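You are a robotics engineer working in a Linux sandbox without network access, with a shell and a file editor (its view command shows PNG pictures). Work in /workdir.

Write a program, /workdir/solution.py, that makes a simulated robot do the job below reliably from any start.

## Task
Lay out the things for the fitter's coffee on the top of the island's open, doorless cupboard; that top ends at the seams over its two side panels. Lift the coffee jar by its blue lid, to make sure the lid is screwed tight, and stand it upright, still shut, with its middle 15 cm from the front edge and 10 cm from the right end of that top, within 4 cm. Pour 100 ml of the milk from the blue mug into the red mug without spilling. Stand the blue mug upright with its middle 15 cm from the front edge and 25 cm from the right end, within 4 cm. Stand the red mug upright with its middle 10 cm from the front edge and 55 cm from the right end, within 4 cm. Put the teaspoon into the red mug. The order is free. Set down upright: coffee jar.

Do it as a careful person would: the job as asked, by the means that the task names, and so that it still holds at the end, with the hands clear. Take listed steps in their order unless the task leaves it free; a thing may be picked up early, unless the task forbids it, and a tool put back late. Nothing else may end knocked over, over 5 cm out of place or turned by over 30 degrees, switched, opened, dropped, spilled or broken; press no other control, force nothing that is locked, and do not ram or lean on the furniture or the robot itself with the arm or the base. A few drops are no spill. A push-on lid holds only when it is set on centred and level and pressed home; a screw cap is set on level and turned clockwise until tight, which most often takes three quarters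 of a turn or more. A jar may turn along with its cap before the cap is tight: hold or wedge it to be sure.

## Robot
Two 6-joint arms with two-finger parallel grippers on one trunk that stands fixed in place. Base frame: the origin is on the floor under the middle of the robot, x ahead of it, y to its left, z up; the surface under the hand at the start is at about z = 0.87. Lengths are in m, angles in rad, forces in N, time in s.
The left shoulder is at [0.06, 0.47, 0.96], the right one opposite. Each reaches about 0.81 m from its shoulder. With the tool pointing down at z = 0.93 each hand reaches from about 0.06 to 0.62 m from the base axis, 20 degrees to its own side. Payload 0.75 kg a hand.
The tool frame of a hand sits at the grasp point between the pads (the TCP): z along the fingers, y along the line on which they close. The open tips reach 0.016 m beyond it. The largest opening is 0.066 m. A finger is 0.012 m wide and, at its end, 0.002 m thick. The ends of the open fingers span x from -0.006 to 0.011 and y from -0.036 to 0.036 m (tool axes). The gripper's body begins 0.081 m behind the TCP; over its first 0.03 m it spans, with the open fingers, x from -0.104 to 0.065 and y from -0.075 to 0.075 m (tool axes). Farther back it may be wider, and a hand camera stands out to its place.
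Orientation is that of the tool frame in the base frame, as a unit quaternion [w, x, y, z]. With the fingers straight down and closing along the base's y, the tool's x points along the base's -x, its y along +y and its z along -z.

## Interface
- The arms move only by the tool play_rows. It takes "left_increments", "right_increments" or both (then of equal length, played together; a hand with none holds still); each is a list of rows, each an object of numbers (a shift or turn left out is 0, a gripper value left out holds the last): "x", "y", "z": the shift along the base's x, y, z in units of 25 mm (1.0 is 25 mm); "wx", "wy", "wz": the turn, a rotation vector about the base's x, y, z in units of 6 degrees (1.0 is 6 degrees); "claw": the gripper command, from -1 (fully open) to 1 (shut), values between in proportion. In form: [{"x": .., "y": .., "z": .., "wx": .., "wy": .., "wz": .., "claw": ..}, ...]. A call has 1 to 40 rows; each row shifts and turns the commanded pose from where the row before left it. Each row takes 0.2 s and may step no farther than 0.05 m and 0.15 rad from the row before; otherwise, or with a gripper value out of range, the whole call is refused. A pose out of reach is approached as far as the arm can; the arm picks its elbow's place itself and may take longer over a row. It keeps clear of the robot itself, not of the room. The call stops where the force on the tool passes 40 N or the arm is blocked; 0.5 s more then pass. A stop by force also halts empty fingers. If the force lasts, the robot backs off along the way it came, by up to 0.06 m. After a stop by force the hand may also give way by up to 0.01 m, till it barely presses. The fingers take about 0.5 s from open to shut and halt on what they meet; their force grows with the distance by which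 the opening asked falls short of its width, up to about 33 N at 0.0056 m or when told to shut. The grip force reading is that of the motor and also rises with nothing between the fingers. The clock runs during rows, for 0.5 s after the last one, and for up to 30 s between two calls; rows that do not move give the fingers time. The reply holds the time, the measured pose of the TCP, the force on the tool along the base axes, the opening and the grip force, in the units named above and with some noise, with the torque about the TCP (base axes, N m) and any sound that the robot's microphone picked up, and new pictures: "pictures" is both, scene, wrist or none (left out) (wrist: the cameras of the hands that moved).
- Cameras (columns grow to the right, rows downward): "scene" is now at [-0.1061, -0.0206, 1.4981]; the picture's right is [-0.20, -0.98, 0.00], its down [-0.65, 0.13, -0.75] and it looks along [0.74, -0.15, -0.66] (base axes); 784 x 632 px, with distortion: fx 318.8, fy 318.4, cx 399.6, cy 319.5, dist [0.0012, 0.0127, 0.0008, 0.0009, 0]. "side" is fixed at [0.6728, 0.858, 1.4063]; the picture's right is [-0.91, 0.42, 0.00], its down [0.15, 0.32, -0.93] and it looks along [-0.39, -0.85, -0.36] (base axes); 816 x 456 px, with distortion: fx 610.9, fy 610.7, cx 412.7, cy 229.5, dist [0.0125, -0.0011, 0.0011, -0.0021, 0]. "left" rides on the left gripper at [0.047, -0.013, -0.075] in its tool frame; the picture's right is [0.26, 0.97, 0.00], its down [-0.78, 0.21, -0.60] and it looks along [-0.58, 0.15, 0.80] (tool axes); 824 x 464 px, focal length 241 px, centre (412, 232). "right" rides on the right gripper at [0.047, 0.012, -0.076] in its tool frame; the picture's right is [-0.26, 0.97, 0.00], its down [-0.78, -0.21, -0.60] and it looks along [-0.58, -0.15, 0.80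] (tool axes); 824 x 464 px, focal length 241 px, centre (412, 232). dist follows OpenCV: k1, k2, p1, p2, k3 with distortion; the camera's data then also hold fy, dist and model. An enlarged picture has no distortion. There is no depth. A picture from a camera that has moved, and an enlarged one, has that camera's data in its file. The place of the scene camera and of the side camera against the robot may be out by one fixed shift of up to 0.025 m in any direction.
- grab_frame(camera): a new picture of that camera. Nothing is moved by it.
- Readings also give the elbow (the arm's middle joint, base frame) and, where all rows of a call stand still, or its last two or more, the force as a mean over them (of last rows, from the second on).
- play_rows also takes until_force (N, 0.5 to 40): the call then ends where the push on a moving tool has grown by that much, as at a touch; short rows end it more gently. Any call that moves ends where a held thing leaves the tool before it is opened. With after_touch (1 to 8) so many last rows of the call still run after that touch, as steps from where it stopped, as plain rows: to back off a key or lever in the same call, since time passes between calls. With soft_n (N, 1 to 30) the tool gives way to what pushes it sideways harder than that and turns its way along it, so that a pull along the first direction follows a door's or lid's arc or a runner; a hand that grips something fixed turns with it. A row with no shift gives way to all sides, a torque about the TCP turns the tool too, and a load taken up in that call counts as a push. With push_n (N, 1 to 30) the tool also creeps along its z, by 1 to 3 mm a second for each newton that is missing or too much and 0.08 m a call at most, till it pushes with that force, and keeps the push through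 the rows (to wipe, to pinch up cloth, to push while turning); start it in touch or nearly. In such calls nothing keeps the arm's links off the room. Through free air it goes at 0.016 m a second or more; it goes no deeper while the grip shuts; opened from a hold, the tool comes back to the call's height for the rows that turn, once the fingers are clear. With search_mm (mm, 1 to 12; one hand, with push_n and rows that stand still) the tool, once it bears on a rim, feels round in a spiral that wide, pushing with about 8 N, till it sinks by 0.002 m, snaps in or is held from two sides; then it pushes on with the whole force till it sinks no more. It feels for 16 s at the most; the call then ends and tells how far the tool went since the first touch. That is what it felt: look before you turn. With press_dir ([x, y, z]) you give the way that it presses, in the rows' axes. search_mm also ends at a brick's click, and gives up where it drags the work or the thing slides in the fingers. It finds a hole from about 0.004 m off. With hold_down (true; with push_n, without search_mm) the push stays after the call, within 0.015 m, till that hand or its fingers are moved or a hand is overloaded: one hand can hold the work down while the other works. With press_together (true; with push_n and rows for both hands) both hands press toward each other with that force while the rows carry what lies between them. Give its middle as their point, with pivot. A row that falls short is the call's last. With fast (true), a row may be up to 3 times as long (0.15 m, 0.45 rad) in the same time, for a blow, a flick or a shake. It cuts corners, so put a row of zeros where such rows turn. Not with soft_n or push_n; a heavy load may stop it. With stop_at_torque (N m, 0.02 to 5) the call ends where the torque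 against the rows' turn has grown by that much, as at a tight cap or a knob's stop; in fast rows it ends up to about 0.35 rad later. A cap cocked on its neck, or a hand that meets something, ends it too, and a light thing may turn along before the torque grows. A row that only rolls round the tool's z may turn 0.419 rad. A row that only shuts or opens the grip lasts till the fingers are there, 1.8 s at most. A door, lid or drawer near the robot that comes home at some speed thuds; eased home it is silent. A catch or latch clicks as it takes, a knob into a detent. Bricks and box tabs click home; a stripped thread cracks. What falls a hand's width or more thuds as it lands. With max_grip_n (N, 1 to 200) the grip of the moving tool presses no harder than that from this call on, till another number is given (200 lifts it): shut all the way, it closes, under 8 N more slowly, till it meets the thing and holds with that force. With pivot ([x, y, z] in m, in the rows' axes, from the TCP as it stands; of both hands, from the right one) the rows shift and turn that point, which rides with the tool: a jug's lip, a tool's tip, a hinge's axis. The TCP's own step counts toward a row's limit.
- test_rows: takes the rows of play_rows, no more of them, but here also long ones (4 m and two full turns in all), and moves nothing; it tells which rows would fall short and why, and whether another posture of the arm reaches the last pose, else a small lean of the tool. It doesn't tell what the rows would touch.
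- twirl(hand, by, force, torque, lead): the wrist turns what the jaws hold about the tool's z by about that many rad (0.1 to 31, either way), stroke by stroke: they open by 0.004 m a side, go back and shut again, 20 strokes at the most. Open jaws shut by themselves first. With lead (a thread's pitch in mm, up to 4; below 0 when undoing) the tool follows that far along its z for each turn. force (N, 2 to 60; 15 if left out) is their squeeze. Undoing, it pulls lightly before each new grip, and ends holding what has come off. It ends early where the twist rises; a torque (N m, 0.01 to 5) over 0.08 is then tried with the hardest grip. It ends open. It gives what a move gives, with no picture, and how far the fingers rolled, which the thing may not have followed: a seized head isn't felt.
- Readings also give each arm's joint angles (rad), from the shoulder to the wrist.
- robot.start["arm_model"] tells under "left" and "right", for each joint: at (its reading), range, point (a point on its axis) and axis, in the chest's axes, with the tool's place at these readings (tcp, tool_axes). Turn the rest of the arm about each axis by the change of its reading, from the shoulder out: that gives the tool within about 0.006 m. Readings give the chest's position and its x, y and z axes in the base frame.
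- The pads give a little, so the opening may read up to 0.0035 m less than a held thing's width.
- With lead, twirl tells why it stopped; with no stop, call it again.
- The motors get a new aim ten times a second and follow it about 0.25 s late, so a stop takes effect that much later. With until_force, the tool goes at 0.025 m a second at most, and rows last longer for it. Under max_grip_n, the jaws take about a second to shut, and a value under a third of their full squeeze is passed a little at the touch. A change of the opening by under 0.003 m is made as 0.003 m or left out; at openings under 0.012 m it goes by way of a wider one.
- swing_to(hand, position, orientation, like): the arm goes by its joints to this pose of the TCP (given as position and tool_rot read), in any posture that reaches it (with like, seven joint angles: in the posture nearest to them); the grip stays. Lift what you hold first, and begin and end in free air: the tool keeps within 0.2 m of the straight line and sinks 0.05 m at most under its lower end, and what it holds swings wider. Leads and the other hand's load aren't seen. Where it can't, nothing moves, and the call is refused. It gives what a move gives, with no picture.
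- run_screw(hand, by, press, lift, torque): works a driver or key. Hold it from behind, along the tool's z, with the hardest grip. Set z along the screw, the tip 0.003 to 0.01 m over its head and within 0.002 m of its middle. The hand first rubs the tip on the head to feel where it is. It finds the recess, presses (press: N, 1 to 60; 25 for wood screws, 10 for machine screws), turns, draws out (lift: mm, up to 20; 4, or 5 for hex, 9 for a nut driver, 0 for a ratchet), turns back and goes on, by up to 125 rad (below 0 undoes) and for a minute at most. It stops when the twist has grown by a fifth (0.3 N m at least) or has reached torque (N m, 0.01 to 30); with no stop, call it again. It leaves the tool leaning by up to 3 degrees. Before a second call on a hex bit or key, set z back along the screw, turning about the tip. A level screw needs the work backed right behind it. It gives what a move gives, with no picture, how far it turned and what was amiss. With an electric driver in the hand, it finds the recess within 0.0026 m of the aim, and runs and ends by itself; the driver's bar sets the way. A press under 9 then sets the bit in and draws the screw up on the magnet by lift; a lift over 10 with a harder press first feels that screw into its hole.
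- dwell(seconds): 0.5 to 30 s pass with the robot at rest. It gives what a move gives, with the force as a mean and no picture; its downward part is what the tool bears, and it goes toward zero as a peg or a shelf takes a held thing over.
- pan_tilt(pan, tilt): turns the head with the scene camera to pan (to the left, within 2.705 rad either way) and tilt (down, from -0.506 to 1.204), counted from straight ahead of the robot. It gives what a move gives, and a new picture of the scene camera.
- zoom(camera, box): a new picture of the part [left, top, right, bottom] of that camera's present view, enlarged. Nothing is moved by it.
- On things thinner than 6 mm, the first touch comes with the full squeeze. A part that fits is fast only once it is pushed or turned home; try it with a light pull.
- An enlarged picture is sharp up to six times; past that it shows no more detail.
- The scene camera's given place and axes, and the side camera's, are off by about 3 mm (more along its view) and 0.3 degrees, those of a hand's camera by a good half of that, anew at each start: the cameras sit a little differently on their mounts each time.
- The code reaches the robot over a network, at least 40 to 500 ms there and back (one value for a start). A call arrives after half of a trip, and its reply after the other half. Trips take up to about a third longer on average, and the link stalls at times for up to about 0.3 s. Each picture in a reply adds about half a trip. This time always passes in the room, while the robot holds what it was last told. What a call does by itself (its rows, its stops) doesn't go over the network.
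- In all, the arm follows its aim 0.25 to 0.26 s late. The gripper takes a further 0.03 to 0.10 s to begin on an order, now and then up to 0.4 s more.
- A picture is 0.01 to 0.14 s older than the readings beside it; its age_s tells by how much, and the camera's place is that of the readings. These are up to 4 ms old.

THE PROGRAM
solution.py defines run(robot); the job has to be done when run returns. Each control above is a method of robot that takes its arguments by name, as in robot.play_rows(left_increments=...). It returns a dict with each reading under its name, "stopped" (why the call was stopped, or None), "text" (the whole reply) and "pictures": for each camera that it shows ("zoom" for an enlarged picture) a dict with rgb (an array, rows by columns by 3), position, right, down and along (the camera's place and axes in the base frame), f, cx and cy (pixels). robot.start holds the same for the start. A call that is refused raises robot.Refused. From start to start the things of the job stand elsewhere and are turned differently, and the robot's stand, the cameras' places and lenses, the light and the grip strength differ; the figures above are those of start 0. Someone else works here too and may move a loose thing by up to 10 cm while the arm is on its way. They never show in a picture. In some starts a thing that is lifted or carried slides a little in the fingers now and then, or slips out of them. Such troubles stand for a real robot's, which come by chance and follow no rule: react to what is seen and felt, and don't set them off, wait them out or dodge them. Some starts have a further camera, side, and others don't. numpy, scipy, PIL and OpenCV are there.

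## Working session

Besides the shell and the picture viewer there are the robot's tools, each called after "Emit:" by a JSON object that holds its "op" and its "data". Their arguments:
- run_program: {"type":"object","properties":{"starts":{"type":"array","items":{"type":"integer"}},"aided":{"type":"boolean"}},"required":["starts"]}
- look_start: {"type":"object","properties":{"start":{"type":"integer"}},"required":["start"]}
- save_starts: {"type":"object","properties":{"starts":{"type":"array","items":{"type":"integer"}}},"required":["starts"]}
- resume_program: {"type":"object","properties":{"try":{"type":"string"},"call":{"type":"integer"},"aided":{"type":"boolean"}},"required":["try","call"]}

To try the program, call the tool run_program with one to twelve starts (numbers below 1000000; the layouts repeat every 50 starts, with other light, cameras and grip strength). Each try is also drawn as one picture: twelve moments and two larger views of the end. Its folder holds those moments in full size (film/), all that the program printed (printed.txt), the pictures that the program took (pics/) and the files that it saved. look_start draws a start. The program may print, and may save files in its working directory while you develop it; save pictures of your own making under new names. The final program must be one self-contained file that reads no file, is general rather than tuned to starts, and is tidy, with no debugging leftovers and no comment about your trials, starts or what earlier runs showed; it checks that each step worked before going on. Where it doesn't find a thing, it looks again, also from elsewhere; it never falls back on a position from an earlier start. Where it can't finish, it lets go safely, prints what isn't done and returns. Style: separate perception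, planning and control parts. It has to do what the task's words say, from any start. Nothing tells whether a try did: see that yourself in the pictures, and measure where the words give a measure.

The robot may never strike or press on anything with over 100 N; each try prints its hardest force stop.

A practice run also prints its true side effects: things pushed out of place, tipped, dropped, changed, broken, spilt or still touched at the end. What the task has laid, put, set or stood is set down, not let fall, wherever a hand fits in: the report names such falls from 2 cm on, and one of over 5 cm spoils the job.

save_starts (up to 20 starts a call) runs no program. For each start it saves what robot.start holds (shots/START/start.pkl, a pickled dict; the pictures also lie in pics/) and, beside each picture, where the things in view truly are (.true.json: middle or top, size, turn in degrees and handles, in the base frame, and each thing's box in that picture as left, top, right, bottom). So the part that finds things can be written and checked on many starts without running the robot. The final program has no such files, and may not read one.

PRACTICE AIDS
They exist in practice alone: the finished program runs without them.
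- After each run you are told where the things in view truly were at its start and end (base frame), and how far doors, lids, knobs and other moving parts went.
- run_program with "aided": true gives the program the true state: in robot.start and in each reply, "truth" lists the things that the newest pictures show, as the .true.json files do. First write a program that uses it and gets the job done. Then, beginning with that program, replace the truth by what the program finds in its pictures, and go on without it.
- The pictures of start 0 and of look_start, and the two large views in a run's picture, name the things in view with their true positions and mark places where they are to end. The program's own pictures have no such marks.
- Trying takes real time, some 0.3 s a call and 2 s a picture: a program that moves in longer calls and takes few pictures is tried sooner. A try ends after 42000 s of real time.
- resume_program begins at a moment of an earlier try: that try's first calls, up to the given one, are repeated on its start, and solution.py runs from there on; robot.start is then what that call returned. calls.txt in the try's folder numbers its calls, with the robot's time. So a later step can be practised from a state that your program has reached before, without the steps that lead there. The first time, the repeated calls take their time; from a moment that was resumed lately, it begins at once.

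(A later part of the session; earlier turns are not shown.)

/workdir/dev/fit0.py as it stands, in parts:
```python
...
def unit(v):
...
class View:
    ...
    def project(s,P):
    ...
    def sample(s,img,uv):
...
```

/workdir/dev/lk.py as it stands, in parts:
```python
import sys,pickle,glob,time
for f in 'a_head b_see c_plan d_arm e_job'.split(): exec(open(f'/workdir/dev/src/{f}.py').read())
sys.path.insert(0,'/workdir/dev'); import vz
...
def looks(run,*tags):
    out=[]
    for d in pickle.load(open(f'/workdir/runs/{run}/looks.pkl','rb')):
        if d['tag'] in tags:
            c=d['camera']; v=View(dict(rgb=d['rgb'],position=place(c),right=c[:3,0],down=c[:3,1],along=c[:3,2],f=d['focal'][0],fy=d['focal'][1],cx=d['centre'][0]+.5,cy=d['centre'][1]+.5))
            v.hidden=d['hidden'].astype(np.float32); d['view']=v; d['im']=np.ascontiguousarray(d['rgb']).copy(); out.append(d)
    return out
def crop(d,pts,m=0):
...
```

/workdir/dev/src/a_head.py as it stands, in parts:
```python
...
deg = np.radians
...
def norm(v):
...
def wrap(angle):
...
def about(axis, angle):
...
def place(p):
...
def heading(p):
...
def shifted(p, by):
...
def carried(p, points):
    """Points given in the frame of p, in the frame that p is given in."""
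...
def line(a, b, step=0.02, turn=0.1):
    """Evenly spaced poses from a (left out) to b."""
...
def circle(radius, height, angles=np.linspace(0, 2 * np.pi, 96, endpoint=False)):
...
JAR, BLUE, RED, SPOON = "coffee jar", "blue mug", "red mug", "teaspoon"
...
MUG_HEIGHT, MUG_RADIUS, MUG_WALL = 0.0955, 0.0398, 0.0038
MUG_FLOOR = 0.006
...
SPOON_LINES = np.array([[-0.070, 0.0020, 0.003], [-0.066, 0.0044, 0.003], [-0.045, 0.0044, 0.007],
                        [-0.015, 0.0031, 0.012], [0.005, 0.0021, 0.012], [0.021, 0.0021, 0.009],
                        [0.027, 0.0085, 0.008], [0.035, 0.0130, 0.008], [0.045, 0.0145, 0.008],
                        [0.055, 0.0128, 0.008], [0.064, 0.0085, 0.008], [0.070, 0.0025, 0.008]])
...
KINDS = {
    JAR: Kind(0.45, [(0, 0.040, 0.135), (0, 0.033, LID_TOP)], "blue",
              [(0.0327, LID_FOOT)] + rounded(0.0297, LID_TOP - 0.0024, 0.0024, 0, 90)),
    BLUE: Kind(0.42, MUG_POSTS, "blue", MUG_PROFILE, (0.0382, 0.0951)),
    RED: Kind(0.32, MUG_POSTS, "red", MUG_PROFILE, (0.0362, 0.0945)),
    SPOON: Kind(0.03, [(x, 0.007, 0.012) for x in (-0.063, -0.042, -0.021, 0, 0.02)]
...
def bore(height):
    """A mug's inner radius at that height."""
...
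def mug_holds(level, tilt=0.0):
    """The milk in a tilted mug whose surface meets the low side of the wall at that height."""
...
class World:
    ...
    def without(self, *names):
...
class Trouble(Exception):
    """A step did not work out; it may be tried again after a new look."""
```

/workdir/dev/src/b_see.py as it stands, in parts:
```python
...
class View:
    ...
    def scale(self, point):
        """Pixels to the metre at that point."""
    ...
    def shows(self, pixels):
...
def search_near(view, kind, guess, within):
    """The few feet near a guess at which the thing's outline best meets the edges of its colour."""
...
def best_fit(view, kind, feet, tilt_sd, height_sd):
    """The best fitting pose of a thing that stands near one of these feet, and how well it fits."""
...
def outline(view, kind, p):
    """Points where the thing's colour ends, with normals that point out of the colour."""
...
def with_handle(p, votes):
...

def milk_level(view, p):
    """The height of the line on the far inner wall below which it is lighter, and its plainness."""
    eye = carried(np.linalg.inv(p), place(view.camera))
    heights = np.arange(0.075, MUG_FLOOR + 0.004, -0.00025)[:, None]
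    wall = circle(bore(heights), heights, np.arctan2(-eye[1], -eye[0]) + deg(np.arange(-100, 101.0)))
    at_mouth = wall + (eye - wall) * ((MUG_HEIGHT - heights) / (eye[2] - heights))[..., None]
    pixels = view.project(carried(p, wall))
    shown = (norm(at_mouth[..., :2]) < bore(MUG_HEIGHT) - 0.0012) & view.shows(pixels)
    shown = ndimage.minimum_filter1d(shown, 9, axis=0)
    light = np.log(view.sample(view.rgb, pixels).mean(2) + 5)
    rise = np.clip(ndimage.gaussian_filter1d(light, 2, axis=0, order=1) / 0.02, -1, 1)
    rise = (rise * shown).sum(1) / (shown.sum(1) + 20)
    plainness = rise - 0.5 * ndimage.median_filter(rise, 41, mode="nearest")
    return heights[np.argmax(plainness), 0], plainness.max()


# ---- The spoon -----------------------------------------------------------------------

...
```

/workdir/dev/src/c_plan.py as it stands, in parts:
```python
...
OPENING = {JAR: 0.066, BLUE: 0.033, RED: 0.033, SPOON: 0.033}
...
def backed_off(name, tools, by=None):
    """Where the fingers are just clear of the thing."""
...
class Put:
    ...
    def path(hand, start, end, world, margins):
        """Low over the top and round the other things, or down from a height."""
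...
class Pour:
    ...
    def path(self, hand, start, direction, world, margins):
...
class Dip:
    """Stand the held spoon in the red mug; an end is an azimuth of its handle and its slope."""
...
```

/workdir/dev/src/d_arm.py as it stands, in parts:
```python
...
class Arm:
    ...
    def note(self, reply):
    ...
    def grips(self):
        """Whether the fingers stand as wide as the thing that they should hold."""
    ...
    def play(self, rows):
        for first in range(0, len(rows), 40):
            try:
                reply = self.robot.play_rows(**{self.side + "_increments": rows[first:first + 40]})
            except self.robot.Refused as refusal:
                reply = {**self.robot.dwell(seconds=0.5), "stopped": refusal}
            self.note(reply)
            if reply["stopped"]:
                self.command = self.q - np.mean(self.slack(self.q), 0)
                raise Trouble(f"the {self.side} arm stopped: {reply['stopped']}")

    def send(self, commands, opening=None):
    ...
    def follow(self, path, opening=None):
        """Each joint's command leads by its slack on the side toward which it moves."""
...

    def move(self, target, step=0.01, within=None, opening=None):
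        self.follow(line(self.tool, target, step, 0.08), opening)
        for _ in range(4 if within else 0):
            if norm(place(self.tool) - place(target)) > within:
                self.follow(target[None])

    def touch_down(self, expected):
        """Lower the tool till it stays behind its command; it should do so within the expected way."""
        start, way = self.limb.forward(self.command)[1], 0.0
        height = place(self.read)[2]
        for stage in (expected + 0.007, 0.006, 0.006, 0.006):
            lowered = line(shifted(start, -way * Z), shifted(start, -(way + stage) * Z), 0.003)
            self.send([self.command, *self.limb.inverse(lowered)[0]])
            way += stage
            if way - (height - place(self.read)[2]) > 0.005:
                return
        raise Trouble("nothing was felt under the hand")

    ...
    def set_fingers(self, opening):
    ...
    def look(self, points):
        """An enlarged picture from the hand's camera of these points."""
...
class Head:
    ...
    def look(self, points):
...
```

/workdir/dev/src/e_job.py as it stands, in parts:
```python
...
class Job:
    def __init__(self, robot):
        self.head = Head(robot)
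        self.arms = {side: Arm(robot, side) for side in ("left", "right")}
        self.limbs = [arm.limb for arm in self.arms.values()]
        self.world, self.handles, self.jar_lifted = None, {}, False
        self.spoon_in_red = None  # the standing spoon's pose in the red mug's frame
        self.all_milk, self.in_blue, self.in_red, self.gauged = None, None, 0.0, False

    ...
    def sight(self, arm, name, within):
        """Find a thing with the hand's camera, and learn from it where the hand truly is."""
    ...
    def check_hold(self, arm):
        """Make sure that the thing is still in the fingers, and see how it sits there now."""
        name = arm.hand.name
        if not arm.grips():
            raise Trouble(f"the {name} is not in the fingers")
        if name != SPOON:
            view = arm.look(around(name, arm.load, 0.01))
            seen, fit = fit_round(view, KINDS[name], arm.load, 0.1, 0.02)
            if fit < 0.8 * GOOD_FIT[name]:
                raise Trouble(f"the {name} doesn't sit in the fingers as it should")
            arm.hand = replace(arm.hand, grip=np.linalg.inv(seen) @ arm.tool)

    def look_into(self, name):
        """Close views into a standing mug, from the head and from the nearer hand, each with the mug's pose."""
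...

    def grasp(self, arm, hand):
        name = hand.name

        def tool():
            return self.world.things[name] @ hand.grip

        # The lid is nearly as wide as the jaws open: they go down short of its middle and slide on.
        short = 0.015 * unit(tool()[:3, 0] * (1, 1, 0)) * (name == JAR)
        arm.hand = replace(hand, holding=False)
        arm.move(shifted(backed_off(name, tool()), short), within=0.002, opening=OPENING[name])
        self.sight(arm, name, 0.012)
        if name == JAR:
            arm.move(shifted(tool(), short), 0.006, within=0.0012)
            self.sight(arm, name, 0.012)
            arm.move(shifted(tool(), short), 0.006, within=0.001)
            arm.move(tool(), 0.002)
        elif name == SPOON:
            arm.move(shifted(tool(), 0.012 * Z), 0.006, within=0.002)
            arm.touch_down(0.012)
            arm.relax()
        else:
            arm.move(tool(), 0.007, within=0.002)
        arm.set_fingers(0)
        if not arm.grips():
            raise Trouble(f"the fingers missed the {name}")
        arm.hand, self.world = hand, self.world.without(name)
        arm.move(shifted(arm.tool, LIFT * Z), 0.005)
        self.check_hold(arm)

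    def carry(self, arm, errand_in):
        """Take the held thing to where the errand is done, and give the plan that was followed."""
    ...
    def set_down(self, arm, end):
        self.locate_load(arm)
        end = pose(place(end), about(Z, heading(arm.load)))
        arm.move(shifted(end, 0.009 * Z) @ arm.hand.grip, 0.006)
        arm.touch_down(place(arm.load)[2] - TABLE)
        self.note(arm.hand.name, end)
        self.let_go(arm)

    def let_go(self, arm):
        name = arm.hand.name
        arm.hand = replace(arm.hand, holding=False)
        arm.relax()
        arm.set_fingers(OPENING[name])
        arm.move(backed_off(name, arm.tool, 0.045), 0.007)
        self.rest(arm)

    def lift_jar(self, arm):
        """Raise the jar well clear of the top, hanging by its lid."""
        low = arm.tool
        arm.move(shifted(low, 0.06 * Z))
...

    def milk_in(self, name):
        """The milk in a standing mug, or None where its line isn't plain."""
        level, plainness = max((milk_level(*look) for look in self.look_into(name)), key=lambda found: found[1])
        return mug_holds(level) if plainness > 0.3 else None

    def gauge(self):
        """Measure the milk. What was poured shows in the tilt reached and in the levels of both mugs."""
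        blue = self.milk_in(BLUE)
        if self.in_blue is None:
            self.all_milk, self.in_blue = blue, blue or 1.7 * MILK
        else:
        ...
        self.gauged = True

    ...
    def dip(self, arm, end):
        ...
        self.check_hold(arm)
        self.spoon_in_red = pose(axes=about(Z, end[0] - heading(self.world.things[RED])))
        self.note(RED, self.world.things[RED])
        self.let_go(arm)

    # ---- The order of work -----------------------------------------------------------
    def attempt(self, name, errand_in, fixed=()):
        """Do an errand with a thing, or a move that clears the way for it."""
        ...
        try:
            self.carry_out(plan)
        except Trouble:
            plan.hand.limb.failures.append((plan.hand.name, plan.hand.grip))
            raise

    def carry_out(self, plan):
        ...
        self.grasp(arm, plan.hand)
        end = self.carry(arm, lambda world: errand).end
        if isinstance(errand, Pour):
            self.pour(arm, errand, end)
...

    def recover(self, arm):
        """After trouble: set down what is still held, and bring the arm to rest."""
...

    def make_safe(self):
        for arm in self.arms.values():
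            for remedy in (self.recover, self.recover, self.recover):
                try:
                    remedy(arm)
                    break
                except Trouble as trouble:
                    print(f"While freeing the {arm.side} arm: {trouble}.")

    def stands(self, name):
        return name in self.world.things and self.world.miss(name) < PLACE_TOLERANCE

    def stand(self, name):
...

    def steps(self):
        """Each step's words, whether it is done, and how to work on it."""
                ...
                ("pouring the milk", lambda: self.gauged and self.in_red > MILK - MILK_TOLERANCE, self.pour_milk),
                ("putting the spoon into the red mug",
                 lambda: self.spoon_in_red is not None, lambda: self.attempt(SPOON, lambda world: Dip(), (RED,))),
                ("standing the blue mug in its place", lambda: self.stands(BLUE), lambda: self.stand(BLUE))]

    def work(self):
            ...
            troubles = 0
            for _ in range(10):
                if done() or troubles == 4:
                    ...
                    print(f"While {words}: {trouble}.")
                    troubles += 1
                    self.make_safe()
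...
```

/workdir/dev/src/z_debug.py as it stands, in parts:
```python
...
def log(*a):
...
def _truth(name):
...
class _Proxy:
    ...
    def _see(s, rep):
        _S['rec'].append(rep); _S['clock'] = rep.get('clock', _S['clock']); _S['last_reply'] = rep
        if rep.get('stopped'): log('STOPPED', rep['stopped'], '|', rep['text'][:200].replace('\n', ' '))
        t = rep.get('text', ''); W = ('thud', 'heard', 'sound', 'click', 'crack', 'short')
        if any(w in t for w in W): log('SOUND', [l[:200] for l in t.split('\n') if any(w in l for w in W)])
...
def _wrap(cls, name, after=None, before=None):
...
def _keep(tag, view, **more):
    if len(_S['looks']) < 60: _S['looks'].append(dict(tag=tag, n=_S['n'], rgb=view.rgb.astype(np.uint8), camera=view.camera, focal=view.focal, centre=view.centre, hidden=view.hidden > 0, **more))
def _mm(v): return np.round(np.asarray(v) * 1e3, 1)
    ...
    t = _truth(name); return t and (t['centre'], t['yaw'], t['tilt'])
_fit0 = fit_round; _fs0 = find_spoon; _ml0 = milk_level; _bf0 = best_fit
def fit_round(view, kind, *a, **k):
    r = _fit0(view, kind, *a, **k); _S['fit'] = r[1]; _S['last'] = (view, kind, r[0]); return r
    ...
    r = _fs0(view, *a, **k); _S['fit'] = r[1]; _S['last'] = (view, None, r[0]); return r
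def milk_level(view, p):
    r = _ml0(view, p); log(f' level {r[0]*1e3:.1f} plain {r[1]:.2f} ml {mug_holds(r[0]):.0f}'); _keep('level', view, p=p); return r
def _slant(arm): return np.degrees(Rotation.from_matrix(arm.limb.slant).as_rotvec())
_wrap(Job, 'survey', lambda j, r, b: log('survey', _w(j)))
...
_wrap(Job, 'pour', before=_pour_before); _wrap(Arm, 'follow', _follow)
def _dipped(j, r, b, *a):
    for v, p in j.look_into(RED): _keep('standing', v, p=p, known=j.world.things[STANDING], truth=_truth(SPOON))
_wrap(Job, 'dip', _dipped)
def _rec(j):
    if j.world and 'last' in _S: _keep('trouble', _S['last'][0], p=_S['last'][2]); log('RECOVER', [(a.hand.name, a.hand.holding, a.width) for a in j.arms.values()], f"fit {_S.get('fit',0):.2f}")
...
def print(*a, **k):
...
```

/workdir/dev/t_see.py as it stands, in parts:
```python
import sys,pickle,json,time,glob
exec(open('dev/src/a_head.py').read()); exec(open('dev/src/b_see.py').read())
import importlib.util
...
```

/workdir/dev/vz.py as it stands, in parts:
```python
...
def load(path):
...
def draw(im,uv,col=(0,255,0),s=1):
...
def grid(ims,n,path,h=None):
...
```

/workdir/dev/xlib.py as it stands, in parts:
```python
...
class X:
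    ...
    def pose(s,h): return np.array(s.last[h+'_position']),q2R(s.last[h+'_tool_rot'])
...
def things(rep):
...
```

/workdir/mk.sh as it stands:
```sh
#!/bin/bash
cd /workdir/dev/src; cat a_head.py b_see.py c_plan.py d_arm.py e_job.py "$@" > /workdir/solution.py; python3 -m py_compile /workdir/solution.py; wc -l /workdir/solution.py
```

View /tmp/a.png

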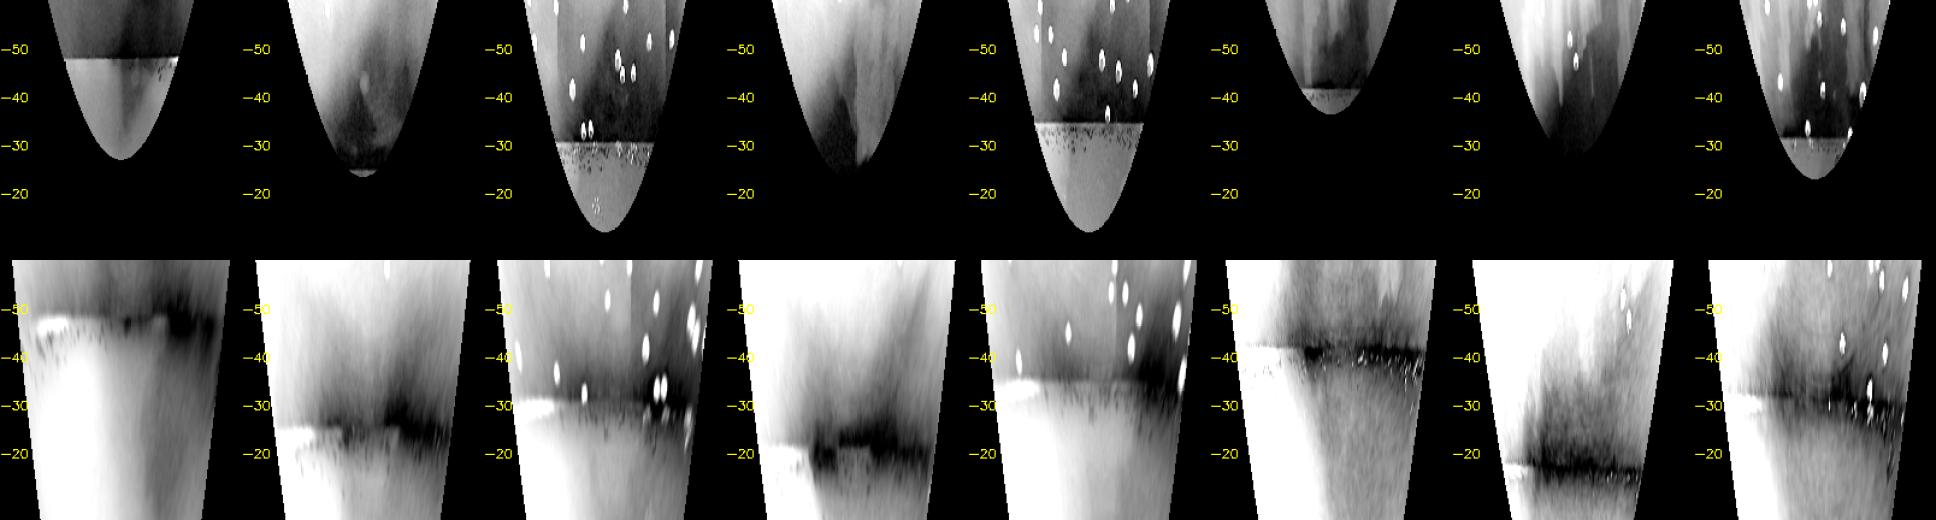

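```bash
cd /workdir && cat > /tmp/t.py <<'E'
exec(open('dev/lk.py').read())
def valley(view,p):
    eye = carried(np.linalg.inv(p), place(view.camera))
    heights = np.arange(0.075, MUG_FLOOR-0.002, -0.00025)[:, None]
    wall = circle(bore(heights), heights, np.arctan2(-eye[1], -eye[0]) + deg(np.arange(-70, 71.0)))
    at_mouth = wall + (eye - wall) * ((MUG_HEIGHT - heights) / (eye[2] - heights))[..., None]
    pixels = view.project(carried(p, wall))
    shown = (norm(at_mouth[..., :2]) < bore(MUG_HEIGHT) - 0.0012) & view.shows(pixels)
    light = ndimage.gaussian_filter1d(np.log(view.sample(view.rgb, pixels).mean(2) + 5),2,axis=0)
    k=24; ok=shown[:-2*k]&shown[2*k:]
    depth=np.clip(np.minimum(light[:-2*k],light[2*k:])-light[k:-k],-0.2,0.3)/0.15
    s=(depth*ok).sum(1)/(ok.sum(1)+20)
    return heights[k+np.argmax(s),0],s.max(), np.sort(s[abs(np.arange(len(s))-np.argmax(s))>24])[-1]
for r in ('014_start1','014_start2'):
    L=looks(r,'level')
    for a,b in zip(L[::2],L[1::2]):
        print(np.array(milk_level(a['view'],a['p']))*(1e3,100),np.array(valley(a['view'],a['p']))*(1e3,100,100),'| wrist',np.array(milk_level(b['view'],b['p']))*(1e3,100),np.array(valley(b['view'],b['p']))*(1e3,100,100))
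def mx(t):
    y=np.radians(t['yaw']); return np.array(t['centre'])-0.019*np.array([np.cos(y),np.sin(y),0])-[0,0,0.047]
def V(d): A=d['axes']; return View(dict(rgb=d['rgb'],position=d['position'],right=A[:,0],down=A[:,1],along=A[:,2],f=d['focal'][0],cx=d['centre'][0]+.5,cy=d['centre'][1]+.5)) if 'axes' in d else View(d)
for s in (0,1,5,6,7,9,10):
    D=pickle.load(open(f'runs/010_start{s}/data.pkl','rb')); mugs=sorted(D['truth']['mugs'],key=lambda t:-mx(t)[1]); out=[]
    for k,n,i in (('blue',BLUE,0),('wblue1',BLUE,0),('wblue2',BLUE,0),('wred',RED,1)):
        v=V(D[k]) if 'axes' in D[k] else View(D[k]); p,q=best_fit(v,KINDS[n],search_near(v,KINDS[n],pose(mx(mugs[i])),0.035),0.06 if k!='blue' else 0.003,0.02)
        out+=[np.array(milk_level(v,p))*(1e3,100)] if k=='blue' else [np.array(valley(v,p))*(1e3,100,100)]
    print(s,*out)
E
python3 /tmp/t.py
```

```text
[48. 80.] [49.  56.5  0. ] | wrist [47.2 29.2] [49.7 54.9 -8.1]
[25.5 50.7] [30.5 12.1  0. ] | wrist [24.2 36.3] [ 26.5  93.8 -32.7]
[30.5 76.3] [36.  61.8  0. ] | wrist [30.2 40. ] [ 32.7  65.1 -26.8]
[30.5  2.9] [29.2  0.   0. ] | wrist [19.7 32. ] [ 22.   87.3 -23. ]
[35.2 78.9] [35.7 72.   0. ] | wrist [35.  56.8] [ 36.2  80.  -11.5]
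[42.  68.9] [46. 51.  0.] | wrist [36.  30.6] [ 42.2  91.9 -19.5]
[30.2  2. ] [33.5  0.   0. ] | wrist [13.  47.2] [ 18.  123.4 -22. ]
[31.  68.9] [36.5 56.4  0. ] | wrist [24.2 24.7] [ 32.5  56.2 -31.7]
0 [47.2 69.4] [49.  87.  -1.7] [49.  83.4 -4.7] [33.2  0.   0. ]
1 [48.2 68.6] [ 50.5  80.8 -10.6] [ 50.   87.9 -12.3] [28.7  0.   0. ]
5 [41.7 63.3] [ 44.5 108.8  -6.5] [ 44.  111.4 -14.6] [28.7  0.   0. ]
6 [44.  76.5] [ 45.2  90.2 -11.9] [45.2 88.3 -1.7] [28.  0.  0.]
7 [42.  65.6] [ 44.7 103.4 -21.7] [ 43.7 124.  -19.9] [29.2  0.   0. ]
9 [49.2 65.5] [ 50.5  69.4 -11.7] [51.  81.3  6.6] [28.  0.  0.]
10 [42.7 64.4] [44.2 99.3 -9.7] [44.2 94.6  1.2] [31.2  0.   0. ]
```

```bash
cd /workdir && cat > /tmp/t.py <<'E'
exec(open('dev/lk.py').read())
ims=[];ims2=[]
for r in ('014_start1','014_start2'):
    for d in looks(r,'standing'):
        print(d['truth']['centre'],d['truth']['yaw'],d['truth']['tilt'],d['truth'].get('size'),place(d['p'])*1e3)
        ims.append(crop(d,carried(d['p'],np.vstack([circle(0.065,0.14),circle(0.04,0.05)]))))
    for d in looks(r,'dip'):
        v=d['view']
        for k in (-1,1): vz.draw(d['im'],v.project(carried(d['load'],SPOON_LINES*(1,k,1))))
        for u in v.project(outline(v,KINDS[RED],d['p'])[0]): cv2.circle(d['im'],tuple(u.astype(int)),1,(0,255,255),-1)
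        ims2.append(crop(d,carried(d['p'],np.vstack([circle(0.06,0.11),circle(0.04,0.0)]))))
vz.grid(ims+ims2,4,'/tmp/a.png',h=380)
E
python3 /tmp/t.py
```

```text
[0.316, 0.152, 0.937] -145.0 62 [0.14, 0.029, 0.014] [319.  134.5 872.9]
[0.316, 0.152, 0.937] -145.0 62 [0.14, 0.029, 0.014] [321.2 134.8 870.2]
[0.379, 0.162, 0.939] -155.0 65 [0.14, 0.029, 0.014] [380.6 147.2 870. ]
[0.379, 0.162, 0.939] -155.0 65 [0.14, 0.029, 0.014] [381.  129.1 880.8]
```

View /tmp/a.png

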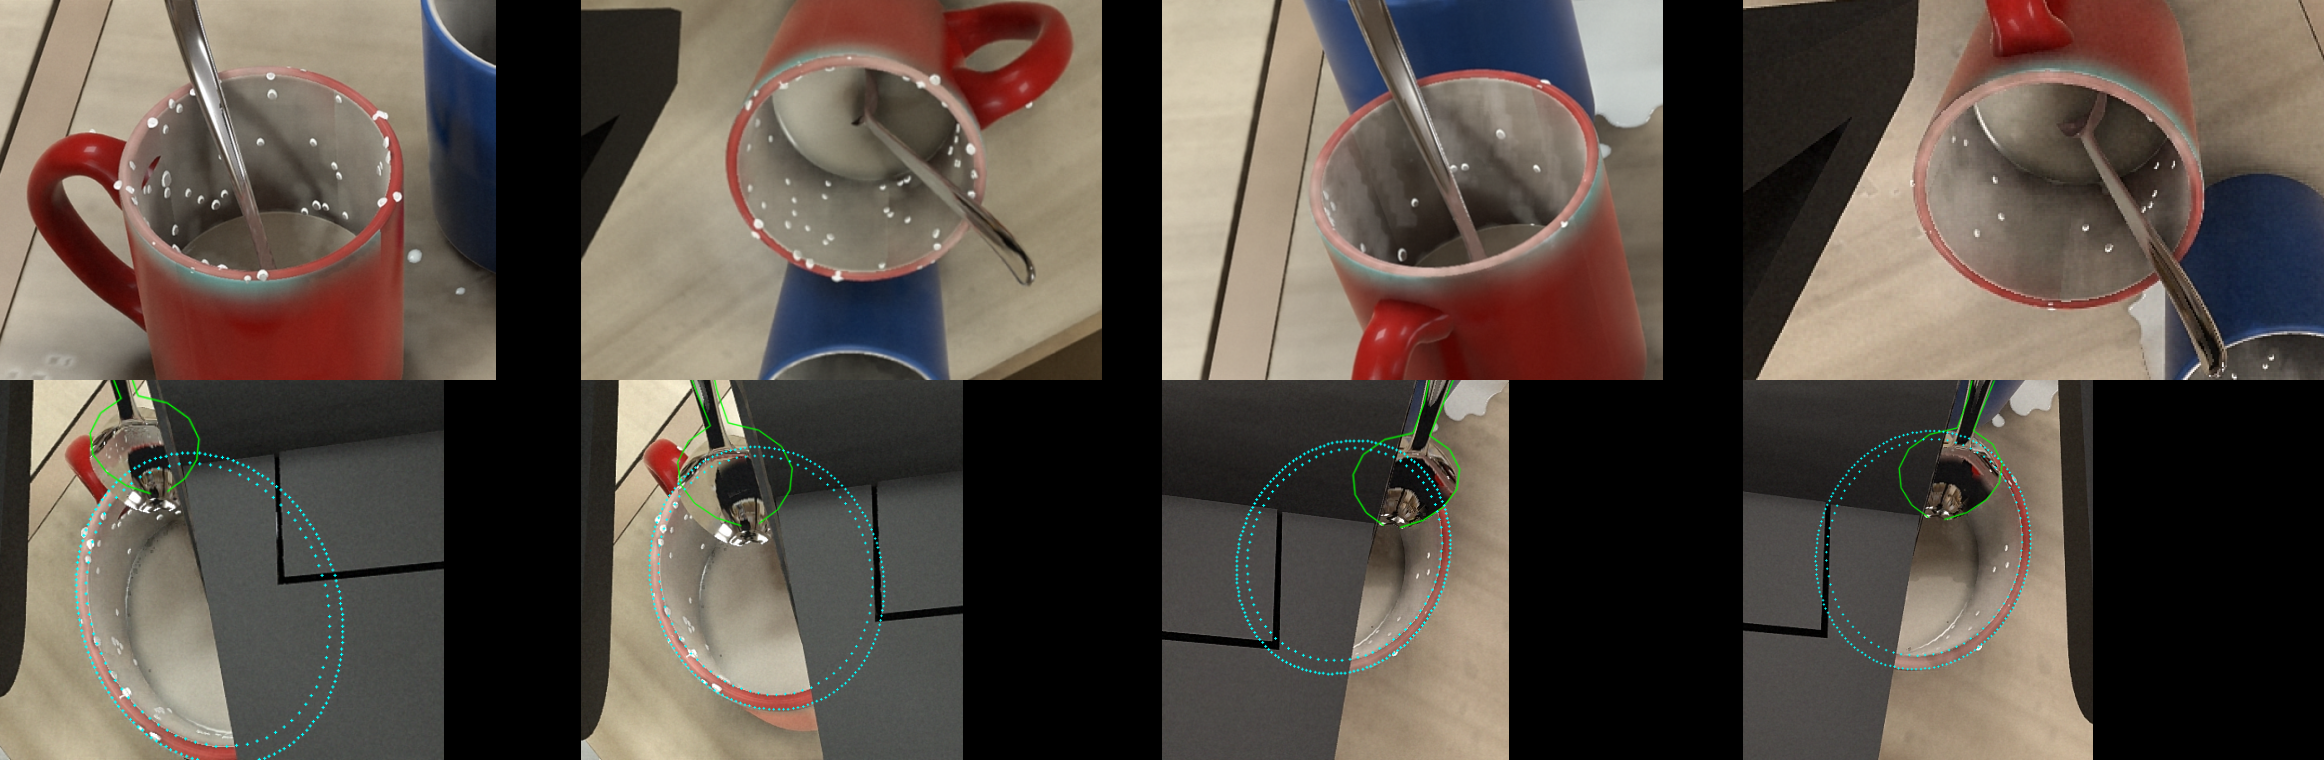

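```bash
cd /workdir && python3 - <<'E'
p='dev/src/b_see.py'; s=open(p).read()
old=s[s.index('def milk_level('):s.index('# ---- The spoon ---')]
new='''def seen_through_mouth(view, p, points):
    """The pixels of points in or over a mug, and whether the picture shows them."""
    eye, pixels = carried(np.linalg.inv(p), place(view.camera)), view.project(carried(p, points))
    at_mouth = points + (eye - points) * (MUG_HEIGHT - points[..., 2:]) / (eye[2] - points[..., 2:])
    clear = (norm(at_mouth[..., :2]) < bore(MUG_HEIGHT) - 0.0012) | (points[..., 2] > MUG_HEIGHT)
    return pixels, clear & view.shows(pixels)


def far_wall(view, p):
    """The inside of a mug's far wall, unrolled: the rows' heights, the light, and what is in view."""
    eye = carried(np.linalg.inv(p), place(view.camera))
    heights = np.arange(0.08, 0.003, -0.00025)[:, None]
    wall = circle(bore(heights), heights, np.arctan2(-eye[1], -eye[0]) + deg(np.arange(-70, 71.0)))
    pixels, shown = seen_through_mouth(view, p, wall)
    light = np.log(view.sample(view.rgb, pixels).mean(2) + 5)
    return heights[:, 0], ndimage.gaussian_filter1d(light, 2, axis=0), shown


def milk_level_from_afar(view, p):
    """The height at which the dark wall turns into the lighter milk, and how plain that is."""
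    heights, light, shown = far_wall(view, p)
    shown = ndimage.minimum_filter1d(shown, 9, axis=0)
    rise = (np.clip(np.gradient(light, axis=0) / 0.02, -1, 1) * shown).sum(1) / (shown.sum(1) + 20)
    plainness = rise - 0.5 * ndimage.median_filter(rise, 41, mode="nearest")
    return heights[np.argmax(plainness)], plainness.max()


def milk_level_from_above(view, p):
    """The height of the milk by the dark band just over it, and how plain that is."""
    (heights, light, shown), k = far_wall(view, p), 24
    shown = shown[:-2 * k] & shown[2 * k:]
    darker = np.clip(np.minimum(light[:-2 * k], light[2 * k:]) - light[k:-k], -0.2, 0.3) / 0.15
    plainness = (darker * shown).sum(1) / (shown.sum(1) + 20)
    return heights[k + np.argmax(plainness)] - 0.0015, plainness.max()


'''
s=s.replace(old,new)
s=s.rstrip()+'''


def find_standing_spoon(view, p):
    """The direction, in the mug's frame, in which a straight handle leans on its rim, and its plainness."""
    leanings = np.array(list(itertools.product(deg(np.arange(0, 360, 3.0)), deg([58, 62, 66, 71]))))
    outward, slopes = circle(1, 0, leanings[:, 0]), leanings[:, 1:]
    up = np.cos(slopes) * outward + np.sin(slopes) * Z
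    points = (0.032 * outward + MUG_HEIGHT * Z)[:, None] + np.linspace(-0.046, 0.034, 40)[:, None] * up[:, None]
    pixels, shown = seen_through_mouth(view, p, points)
    across = unit(pixels[:, -1] - pixels[:, 0])[:, ::-1] * (1, -1) * view.scale(carried(p, MUG_HEIGHT * Z))
    strips = pixels[:, :, None] + np.arange(-0.006, 0.0061, 0.0006)[:, None] * across[:, None, None]
    light = view.sample(cv2.GaussianBlur(np.log(view.rgb.sum(2) + 30), (0, 0), 1.0), strips)
    # In each of five stretches the handle has two edges that run along it, one of either sign.
    slope = np.median(np.diff(light, axis=2).reshape(len(up), 5, 8, -1), 2)
    edges = np.clip(np.minimum(slope.max(2), -slope.min(2)) / 0.08, 0, 1)
    plainness = (edges * shown.reshape(-1, 5, 8).all(2)).mean(1)
    return leanings[np.argmax(plainness), 0], plainness.max()


'''
open(p,'w').write(s)
E
cat > /tmp/t.py <<'E'
exec(open('dev/lk.py').read())
for r in ('014_start1','014_start2'):
    for tag in ('standing','level'):
        L=looks(r,tag)
        print(tag,[f"{np.degrees(wrap(a+heading(d['p']))):.0f} {q:.2f}" for d in L for a,q in [find_standing_spoon(d['view'],d['p'])]])
    L=looks(r,'level'); print([f'{l*1e3:.1f} {q:.2f}' for i,d in enumerate(L) for l,q in [(milk_level_from_above if i%2 else milk_level_from_afar)(d['view'],d['p'])]])
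E
python3 /tmp/t.py
```

```text
standing ['29 0.80', '33 1.00']
level ['149 0.52', '108 1.00', '146 0.60', '102 0.94', '125 0.57', '165 0.55', '147 0.60', '102 0.83', '131 0.51', '168 0.59']
['48.0 0.78', '48.2 0.55', '25.5 0.51', '25.0 0.94', '30.2 0.76', '31.2 0.65', '79.0 0.07', '20.5 0.87', '35.2 0.76', '34.7 0.80']
standing ['40 1.00', '18 1.00']
level ['141 0.47', '120 1.00', '136 0.50', '90 0.80', '-114 0.42', '105 0.39']
['41.7 0.69', '40.7 0.92', '79.8 0.05', '16.5 1.23', '31.0 0.69', '31.0 0.56']
```

```bash
cd /workdir && python3 - <<'E'
p='dev/src/b_see.py'; s=open(p).read()
old=s[s.index('    pixels, shown = seen_through_mouth(view, p, points)\n    across'):]
new='''    pixels, shown = seen_through_mouth(view, p, points)
    scale = view.scale(carried(p, MUG_HEIGHT * Z))
    shown &= spatial.cKDTree(view.project(outline(view, KINDS[RED], p)[0])).query(pixels)[0] > 0.006 * scale
    across = unit(pixels[:, -1] - pixels[:, 0])[:, ::-1] * (scale, -scale)
    strips = pixels[:, :, None] + np.arange(-0.006, 0.0061, 0.0006)[:, None] * across[:, None, None]
    light = view.sample(cv2.GaussianBlur(np.log(view.rgb.sum(2) + 30), (0, 0), 1.0), strips)
    # In each of eight stretches the handle has two edges that run along it, one of either sign.
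    slope = np.median(np.diff(light, axis=2).reshape(len(up), 8, 5, -1), 2)
    edges = np.clip(np.minimum(slope.max(2), -slope.min(2)) / 0.04 - 0.3, 0, 1)
    shown = shown.reshape(-1, 8, 5).all(2)
    plainness = (edges * shown).sum(1) / np.maximum(shown.sum(1), 5)
    return leanings[np.argmax(plainness), 0], plainness.max()


'''
open(p,'w').write(s.replace(old,new))
E
python3 /tmp/t.py | grep -v "^\['"
```

```text
standing ['29 1.00', '30 1.00']
level ['32 0.25', '-39 0.21', '-49 0.46', '-24 0.26', '-157 0.40', '51 0.43', '-45 0.40', '-15 0.27', '167 0.40', '-6 0.31']
standing ['16 1.00', '9 1.00']
level ['21 0.44', '69 0.42', '22 0.83', '75 0.41', '18 0.60', '-69 0.39']
```

```bash
cd /workdir && python3 - <<'E'
p='dev/src/b_see.py'; s=open(p).read()
old=s[s.index('def find_standing_spoon'):]
new='''def standing_spoon_votes(view, p):
    """For every 5 degrees of heading, how plainly a straight handle leans that way on the red mug's rim."""
    outward = circle(1, 0, deg(np.arange(0, 360, 2.5)) - heading(p))[:, None]
    slopes = deg([58, 62, 66, 71])[:, None]
    up = (np.cos(slopes) * outward + np.sin(slopes) * Z)[:, :, None]
    points = (0.032 * outward[:, None] + MUG_HEIGHT * Z + np.linspace(-0.046, 0.034, 40)[:, None] * up).reshape(-1, 40, 3)
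    pixels, shown = seen_through_mouth(view, p, points)
    scale = view.scale(carried(p, MUG_HEIGHT * Z))
    shown &= spatial.cKDTree(view.project(outline(view, KINDS[RED], p)[0])).query(pixels)[0] > 0.006 * scale
    across = unit(pixels[:, -1] - pixels[:, 0])[:, ::-1] * (scale, -scale)
    strips = pixels[:, :, None] + np.arange(-0.006, 0.0061, 0.0006)[:, None] * across[:, None, None]
    light = view.sample(cv2.GaussianBlur(np.log(view.rgb.sum(2) + 30), (0, 0), 1.0), strips)
    # In each of eight stretches the handle has two edges that run along it, one of either sign.
    rise = np.median(np.diff(light, axis=2).reshape(len(points), 8, 5, -1), 2)
    edges = np.clip(np.minimum(rise.max(2), -rise.min(2)) / 0.05 - 0.5, 0, 1)
    shown = shown.reshape(-1, 8, 5).all(2)
    return ((edges * shown).sum(1) / np.maximum(shown.sum(1), 5)).reshape(72, -1).max(1)


'''
open(p,'w').write(s.replace(old,new))
E
cat > /tmp/t.py <<'E'
exec(open('dev/lk.py').read())
for r in sys.argv[1:]:
    for tag in ('standing','level'):
        L=looks(r,tag); V=[standing_spoon_votes(d['view'],d['p']) for d in L]
        print(r,tag,[f"{5*np.argmax(a+b)} {(a+b).max()/2:.2f} ({a.max():.1f} {b.max():.1f})" for a,b in zip(V[::2],V[1::2])])
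E
cp /tmp/t.py dev/t_stand.py; python3 /tmp/t.py 014_start1 014_start2
```

```text
014_start1 standing ['25 1.00 (1.0 1.0)']
014_start1 level ['30 0.12 (0.2 0.1)', '300 0.27 (0.4 0.1)', '215 0.21 (0.4 0.4)', '300 0.24 (0.4 0.2)', '175 0.18 (0.4 0.2)']
014_start2 standing ['15 1.00 (1.0 1.0)']
014_start2 level ['205 0.21 (0.2 0.3)', '20 0.33 (0.6 0.3)', '195 0.22 (0.4 0.2)']
```

```bash
cd /workdir && cat > dev/sub.py <<'E'
def sub(p, pairs):
    p='/workdir/dev/src/'+p; s=open(p).read()
    for a,b in pairs:
        if isinstance(a,tuple):
            i=s.index(a[0]); j=s.index(a[1],i); s=s[:i]+b+s[j:]
        else:
            assert s.count(a)==1,(p,a,s.count(a)); s=s.replace(a,b)
    open(p,'w').write(s)
E
python3 - <<'E'
import sys; sys.path.insert(0,'/workdir/dev'); from sub import sub
sub('a_head.py',[('''it may be tried again after a new look."""
''','''it may be tried again after a new look."""


class Slip(Trouble):
    """The held thing slid in the fingers or out of them."""
''')])
sub('d_arm.py',[
('''                raise Trouble(f"the {self.side} arm stopped: {reply['stopped']}")
''','''                if self.hand.holding and not self.grips():
                    raise Slip(f"the {self.hand.name} slipped out of the fingers")
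                raise Trouble(f"the {self.side} arm stopped: {reply['stopped']}")
'''),
(('    def move(self, target','    def touch_down'),'''    def move(self, target, step=0.01, within=None, opening=None):
        """Go straight to a pose, and make up for what is missed till the tool is that near."""
        self.follow(line(self.tool, target, step, 0.08), opening)
        before = np.inf
        for _ in range(4 if within else 0):
            missed = norm(place(self.tool) - place(target))
            if missed < within:
                break
            if missed > max(0.007, 0.8 * before):
                raise Trouble(f"the {self.side} hand is held up")
            self.follow(target[None])
            before = missed

'''),
])
sub('e_job.py',[
('''        self.spoon_in_red = None  # the standing spoon's pose in the red mug's frame
''','''        self.spoon_taken, self.spoon_in_red = False, None  # the latter in the red mug's frame
'''),
('''            raise Trouble(f"the {name} is not in the fingers")''','''            raise Slip(f"the {name} is not in the fingers")'''),
('''                raise Trouble(f"the {name} doesn't sit''','''                raise Slip(f"the {name} doesn't sit'''),
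(('    def grasp(self, arm, hand):','        arm.set_fingers(0)'),'''    def straddle_lid(self, arm, tool):
        """The lid is nearly as wide as the jaws open: they go down beside it and advance by sight."""
        back = unit(tool[:3, 0] * (1, 1, 0))
        arm.move(shifted(backed_off(JAR, tool), 0.024 * back), within=0.002)
        for short in (0.024, 0.014, 0.007, 0, 0, 0):
            self.sight(arm, JAR, 0.012)
            if short == 0 and norm(place(arm.tool) - place(tool)) < 0.003:
                break
            arm.move(shifted(tool, short * back), 0.005, within=0.001)

    def lower_fingers(self, arm, name, grip):
        """Bring the fingers down over a mug's wall, or to the top on both sides of the spoon."""
        arm.move(backed_off(name, self.world.things[name] @ grip), within=0.002, opening=OPENING[name])
        self.sight(arm, name, 0.012)
        tool = self.world.things[name] @ grip
        if name == SPOON:
            arm.move(shifted(tool, 0.024 * Z), 0.006, within=0.002)
            arm.move(shifted(tool, 0.012 * Z), 0.004)
            arm.touch_down(place(arm.tool)[2] - place(tool)[2])
        else:
            arm.move(tool, 0.007, within=0.002)

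    def grasp(self, arm, hand):
        name = hand.name
        arm.hand = replace(hand, holding=False)
        if name == JAR:
            self.straddle_lid(arm, self.world.things[name] @ hand.grip)
        else:
            self.lower_fingers(arm, name, hand.grip)
'''),
('''        arm.hand, self.world = hand, self.world.without(name)
''','''        arm.hand, self.world = hand, self.world.without(name)
        self.spoon_taken |= name == SPOON
'''),
(('    def milk_in(self, name):','    def gauge'),'''    def milk_in(self, name):
        """The milk in a standing mug, or None where its line isn't plain."""
        from_head, from_hand = self.look_into(name)
        found = (milk_level_from_afar(*from_head), milk_level_from_above(*from_hand))
        levels = [level for level, plainness in found if plainness > 0.35]
        if not levels:
            return None
        return mug_holds(np.mean(levels) if np.ptp(levels) < 0.003 else levels[-1])

'''),
('''        self.spoon_in_red = pose(axes=about(Z, end[0] - heading(self.world.things[RED])))
        self.note(RED, self.world.things[RED])
        self.let_go(arm)
''','''        self.let_go(arm)
        if not self.sees_spoon_in_red():
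            raise Trouble("the spoon can't be seen in the red mug")

    def sees_spoon_in_red(self):
        votes = np.mean([standing_spoon_votes(*look) for look in self.look_into(RED)], 0)
        if votes.max() > 0.5:
            red = self.world.things[RED]
            self.spoon_in_red = np.linalg.inv(red) @ with_handle(red, votes)
            self.world = self.world.without(SPOON)
            self.note(RED, red)
        return votes.max() > 0.5
'''),
('''        except Trouble:
            plan.hand.limb.failures.append((plan.hand.name, plan.hand.grip))
''','''        except Trouble as trouble:
            if not isinstance(trouble, Slip):
                plan.hand.limb.failures.append((plan.hand.name, plan.hand.grip))
'''),
('''        end = self.carry(arm, lambda world: errand).end
''','''        if isinstance(errand, Pour) and place(arm.hand.grip)[2] > place(plan.hand.grip)[2] + 0.008:
            raise Slip("the blue mug has slid too far down in the fingers to be poured from")
        end = self.carry(arm, lambda world: errand).end
'''),
(('    def make_safe(self):','    def stands('),'''    def make_safe(self):
        for arm in self.arms.values():
            for _ in range(3):
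                try:
                    self.recover(arm)
                    break
                except Trouble as trouble:
                    print(f"While freeing the {arm.side} arm: {trouble}.")

'''),
('''    def steps(self):''','''    def put_spoon_in(self):
        if not (self.spoon_taken and RED in self.world.things and self.sees_spoon_in_red()):
            self.attempt(SPOON, lambda world: Dip(), (RED,))

    def steps(self):'''),
('''                ("putting the spoon into the red mug",
                 lambda: self.spoon_in_red is not None, lambda: self.attempt(SPOON, lambda world: Dip(), (RED,))),
''','''                ("putting the spoon into the red mug", lambda: self.spoon_in_red is not None, self.put_spoon_in),
'''),
('for _ in range(10):','for _ in range(14):'),
('troubles += 1','troubles += not isinstance(trouble, Slip)'),
])
sub('z_debug.py',[
(('_fit0 = fit_round;','def fit_round'),'_fit0 = fit_round; _fs0 = find_spoon; _bf0 = best_fit; _sv0 = standing_spoon_votes\n'),
(('def milk_level(view, p):','def _slant'),'''def _lv(f):
    def g(view, p):
        r = f(view, p); log(f' level {r[0]*1e3:.1f} plain {r[1]:.2f} ml {mug_holds(r[0]):.0f}'); _keep('level', view, p=p); return r
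    return g
milk_level_from_afar = _lv(milk_level_from_afar); milk_level_from_above = _lv(milk_level_from_above)
def standing_spoon_votes(view, p):
    r = _sv0(view, p); log(f' standing {5*np.argmax(r)} {r.max():.2f}'); _keep('standing', view, p=p, truth=_truth(SPOON)); return r
'''),
(('def _dipped(','def _rec'),'''_wrap(Arm, 'set_fingers', lambda a, r, b, o: o == 0 and log(f" shut w {a.width*1e3:.1f} shift", _mm(place(a.read) - b)), lambda a, o: place(a.read).copy())
'''),
("log('STOPPED', rep['stopped'], '|', rep['text'][:200].replace('\\n', ' '))","log('STOPPED', str(rep['stopped'])[:80], [np.round(rep[k + '_position'], 3).tolist() for k in ('left', 'right')])"),
("    if len(_S['looks']) < 60:","    if len(_S['looks']) < 26:"),
("hidden=view.hidden > 0","hidden=np.packbits(view.hidden > 0)"),
])
E
sed -i "s/v.hidden=d\['hidden'\].astype(np.float32)/v.hidden=(d['hidden'] if d['hidden'].ndim==2 else np.unpackbits(d['hidden'])[:v.hidden.size].reshape(v.hidden.shape)).astype(np.float32)/" dev/lk.py
cat > dev/src/z_spill.py <<'E'
_pp0 = pour_poses
def pour_poses(hand, red, direction, tilts):
    return shifted(_pp0(hand, red, direction, tilts), 0.085 * about(Z, direction) @ X + 0.025 * Z)
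def _steps(self):
    return [("red", lambda: self.stands(RED), lambda: self.stand(RED)), ("pour", lambda: self.gauged and self.in_red > 0, self.pour_milk)]
def _gauge(self):
    blue = self.milk_in(BLUE); log('GAUGE', blue)
    if self.in_blue is None: self.all_milk = self.in_blue = blue
    self.gauged = True
Job.steps = _steps; Job.gauge = _gauge
E
./mk.sh z_debug.py z_spill.py
```

```text
1952 /workdir/solution.py
```

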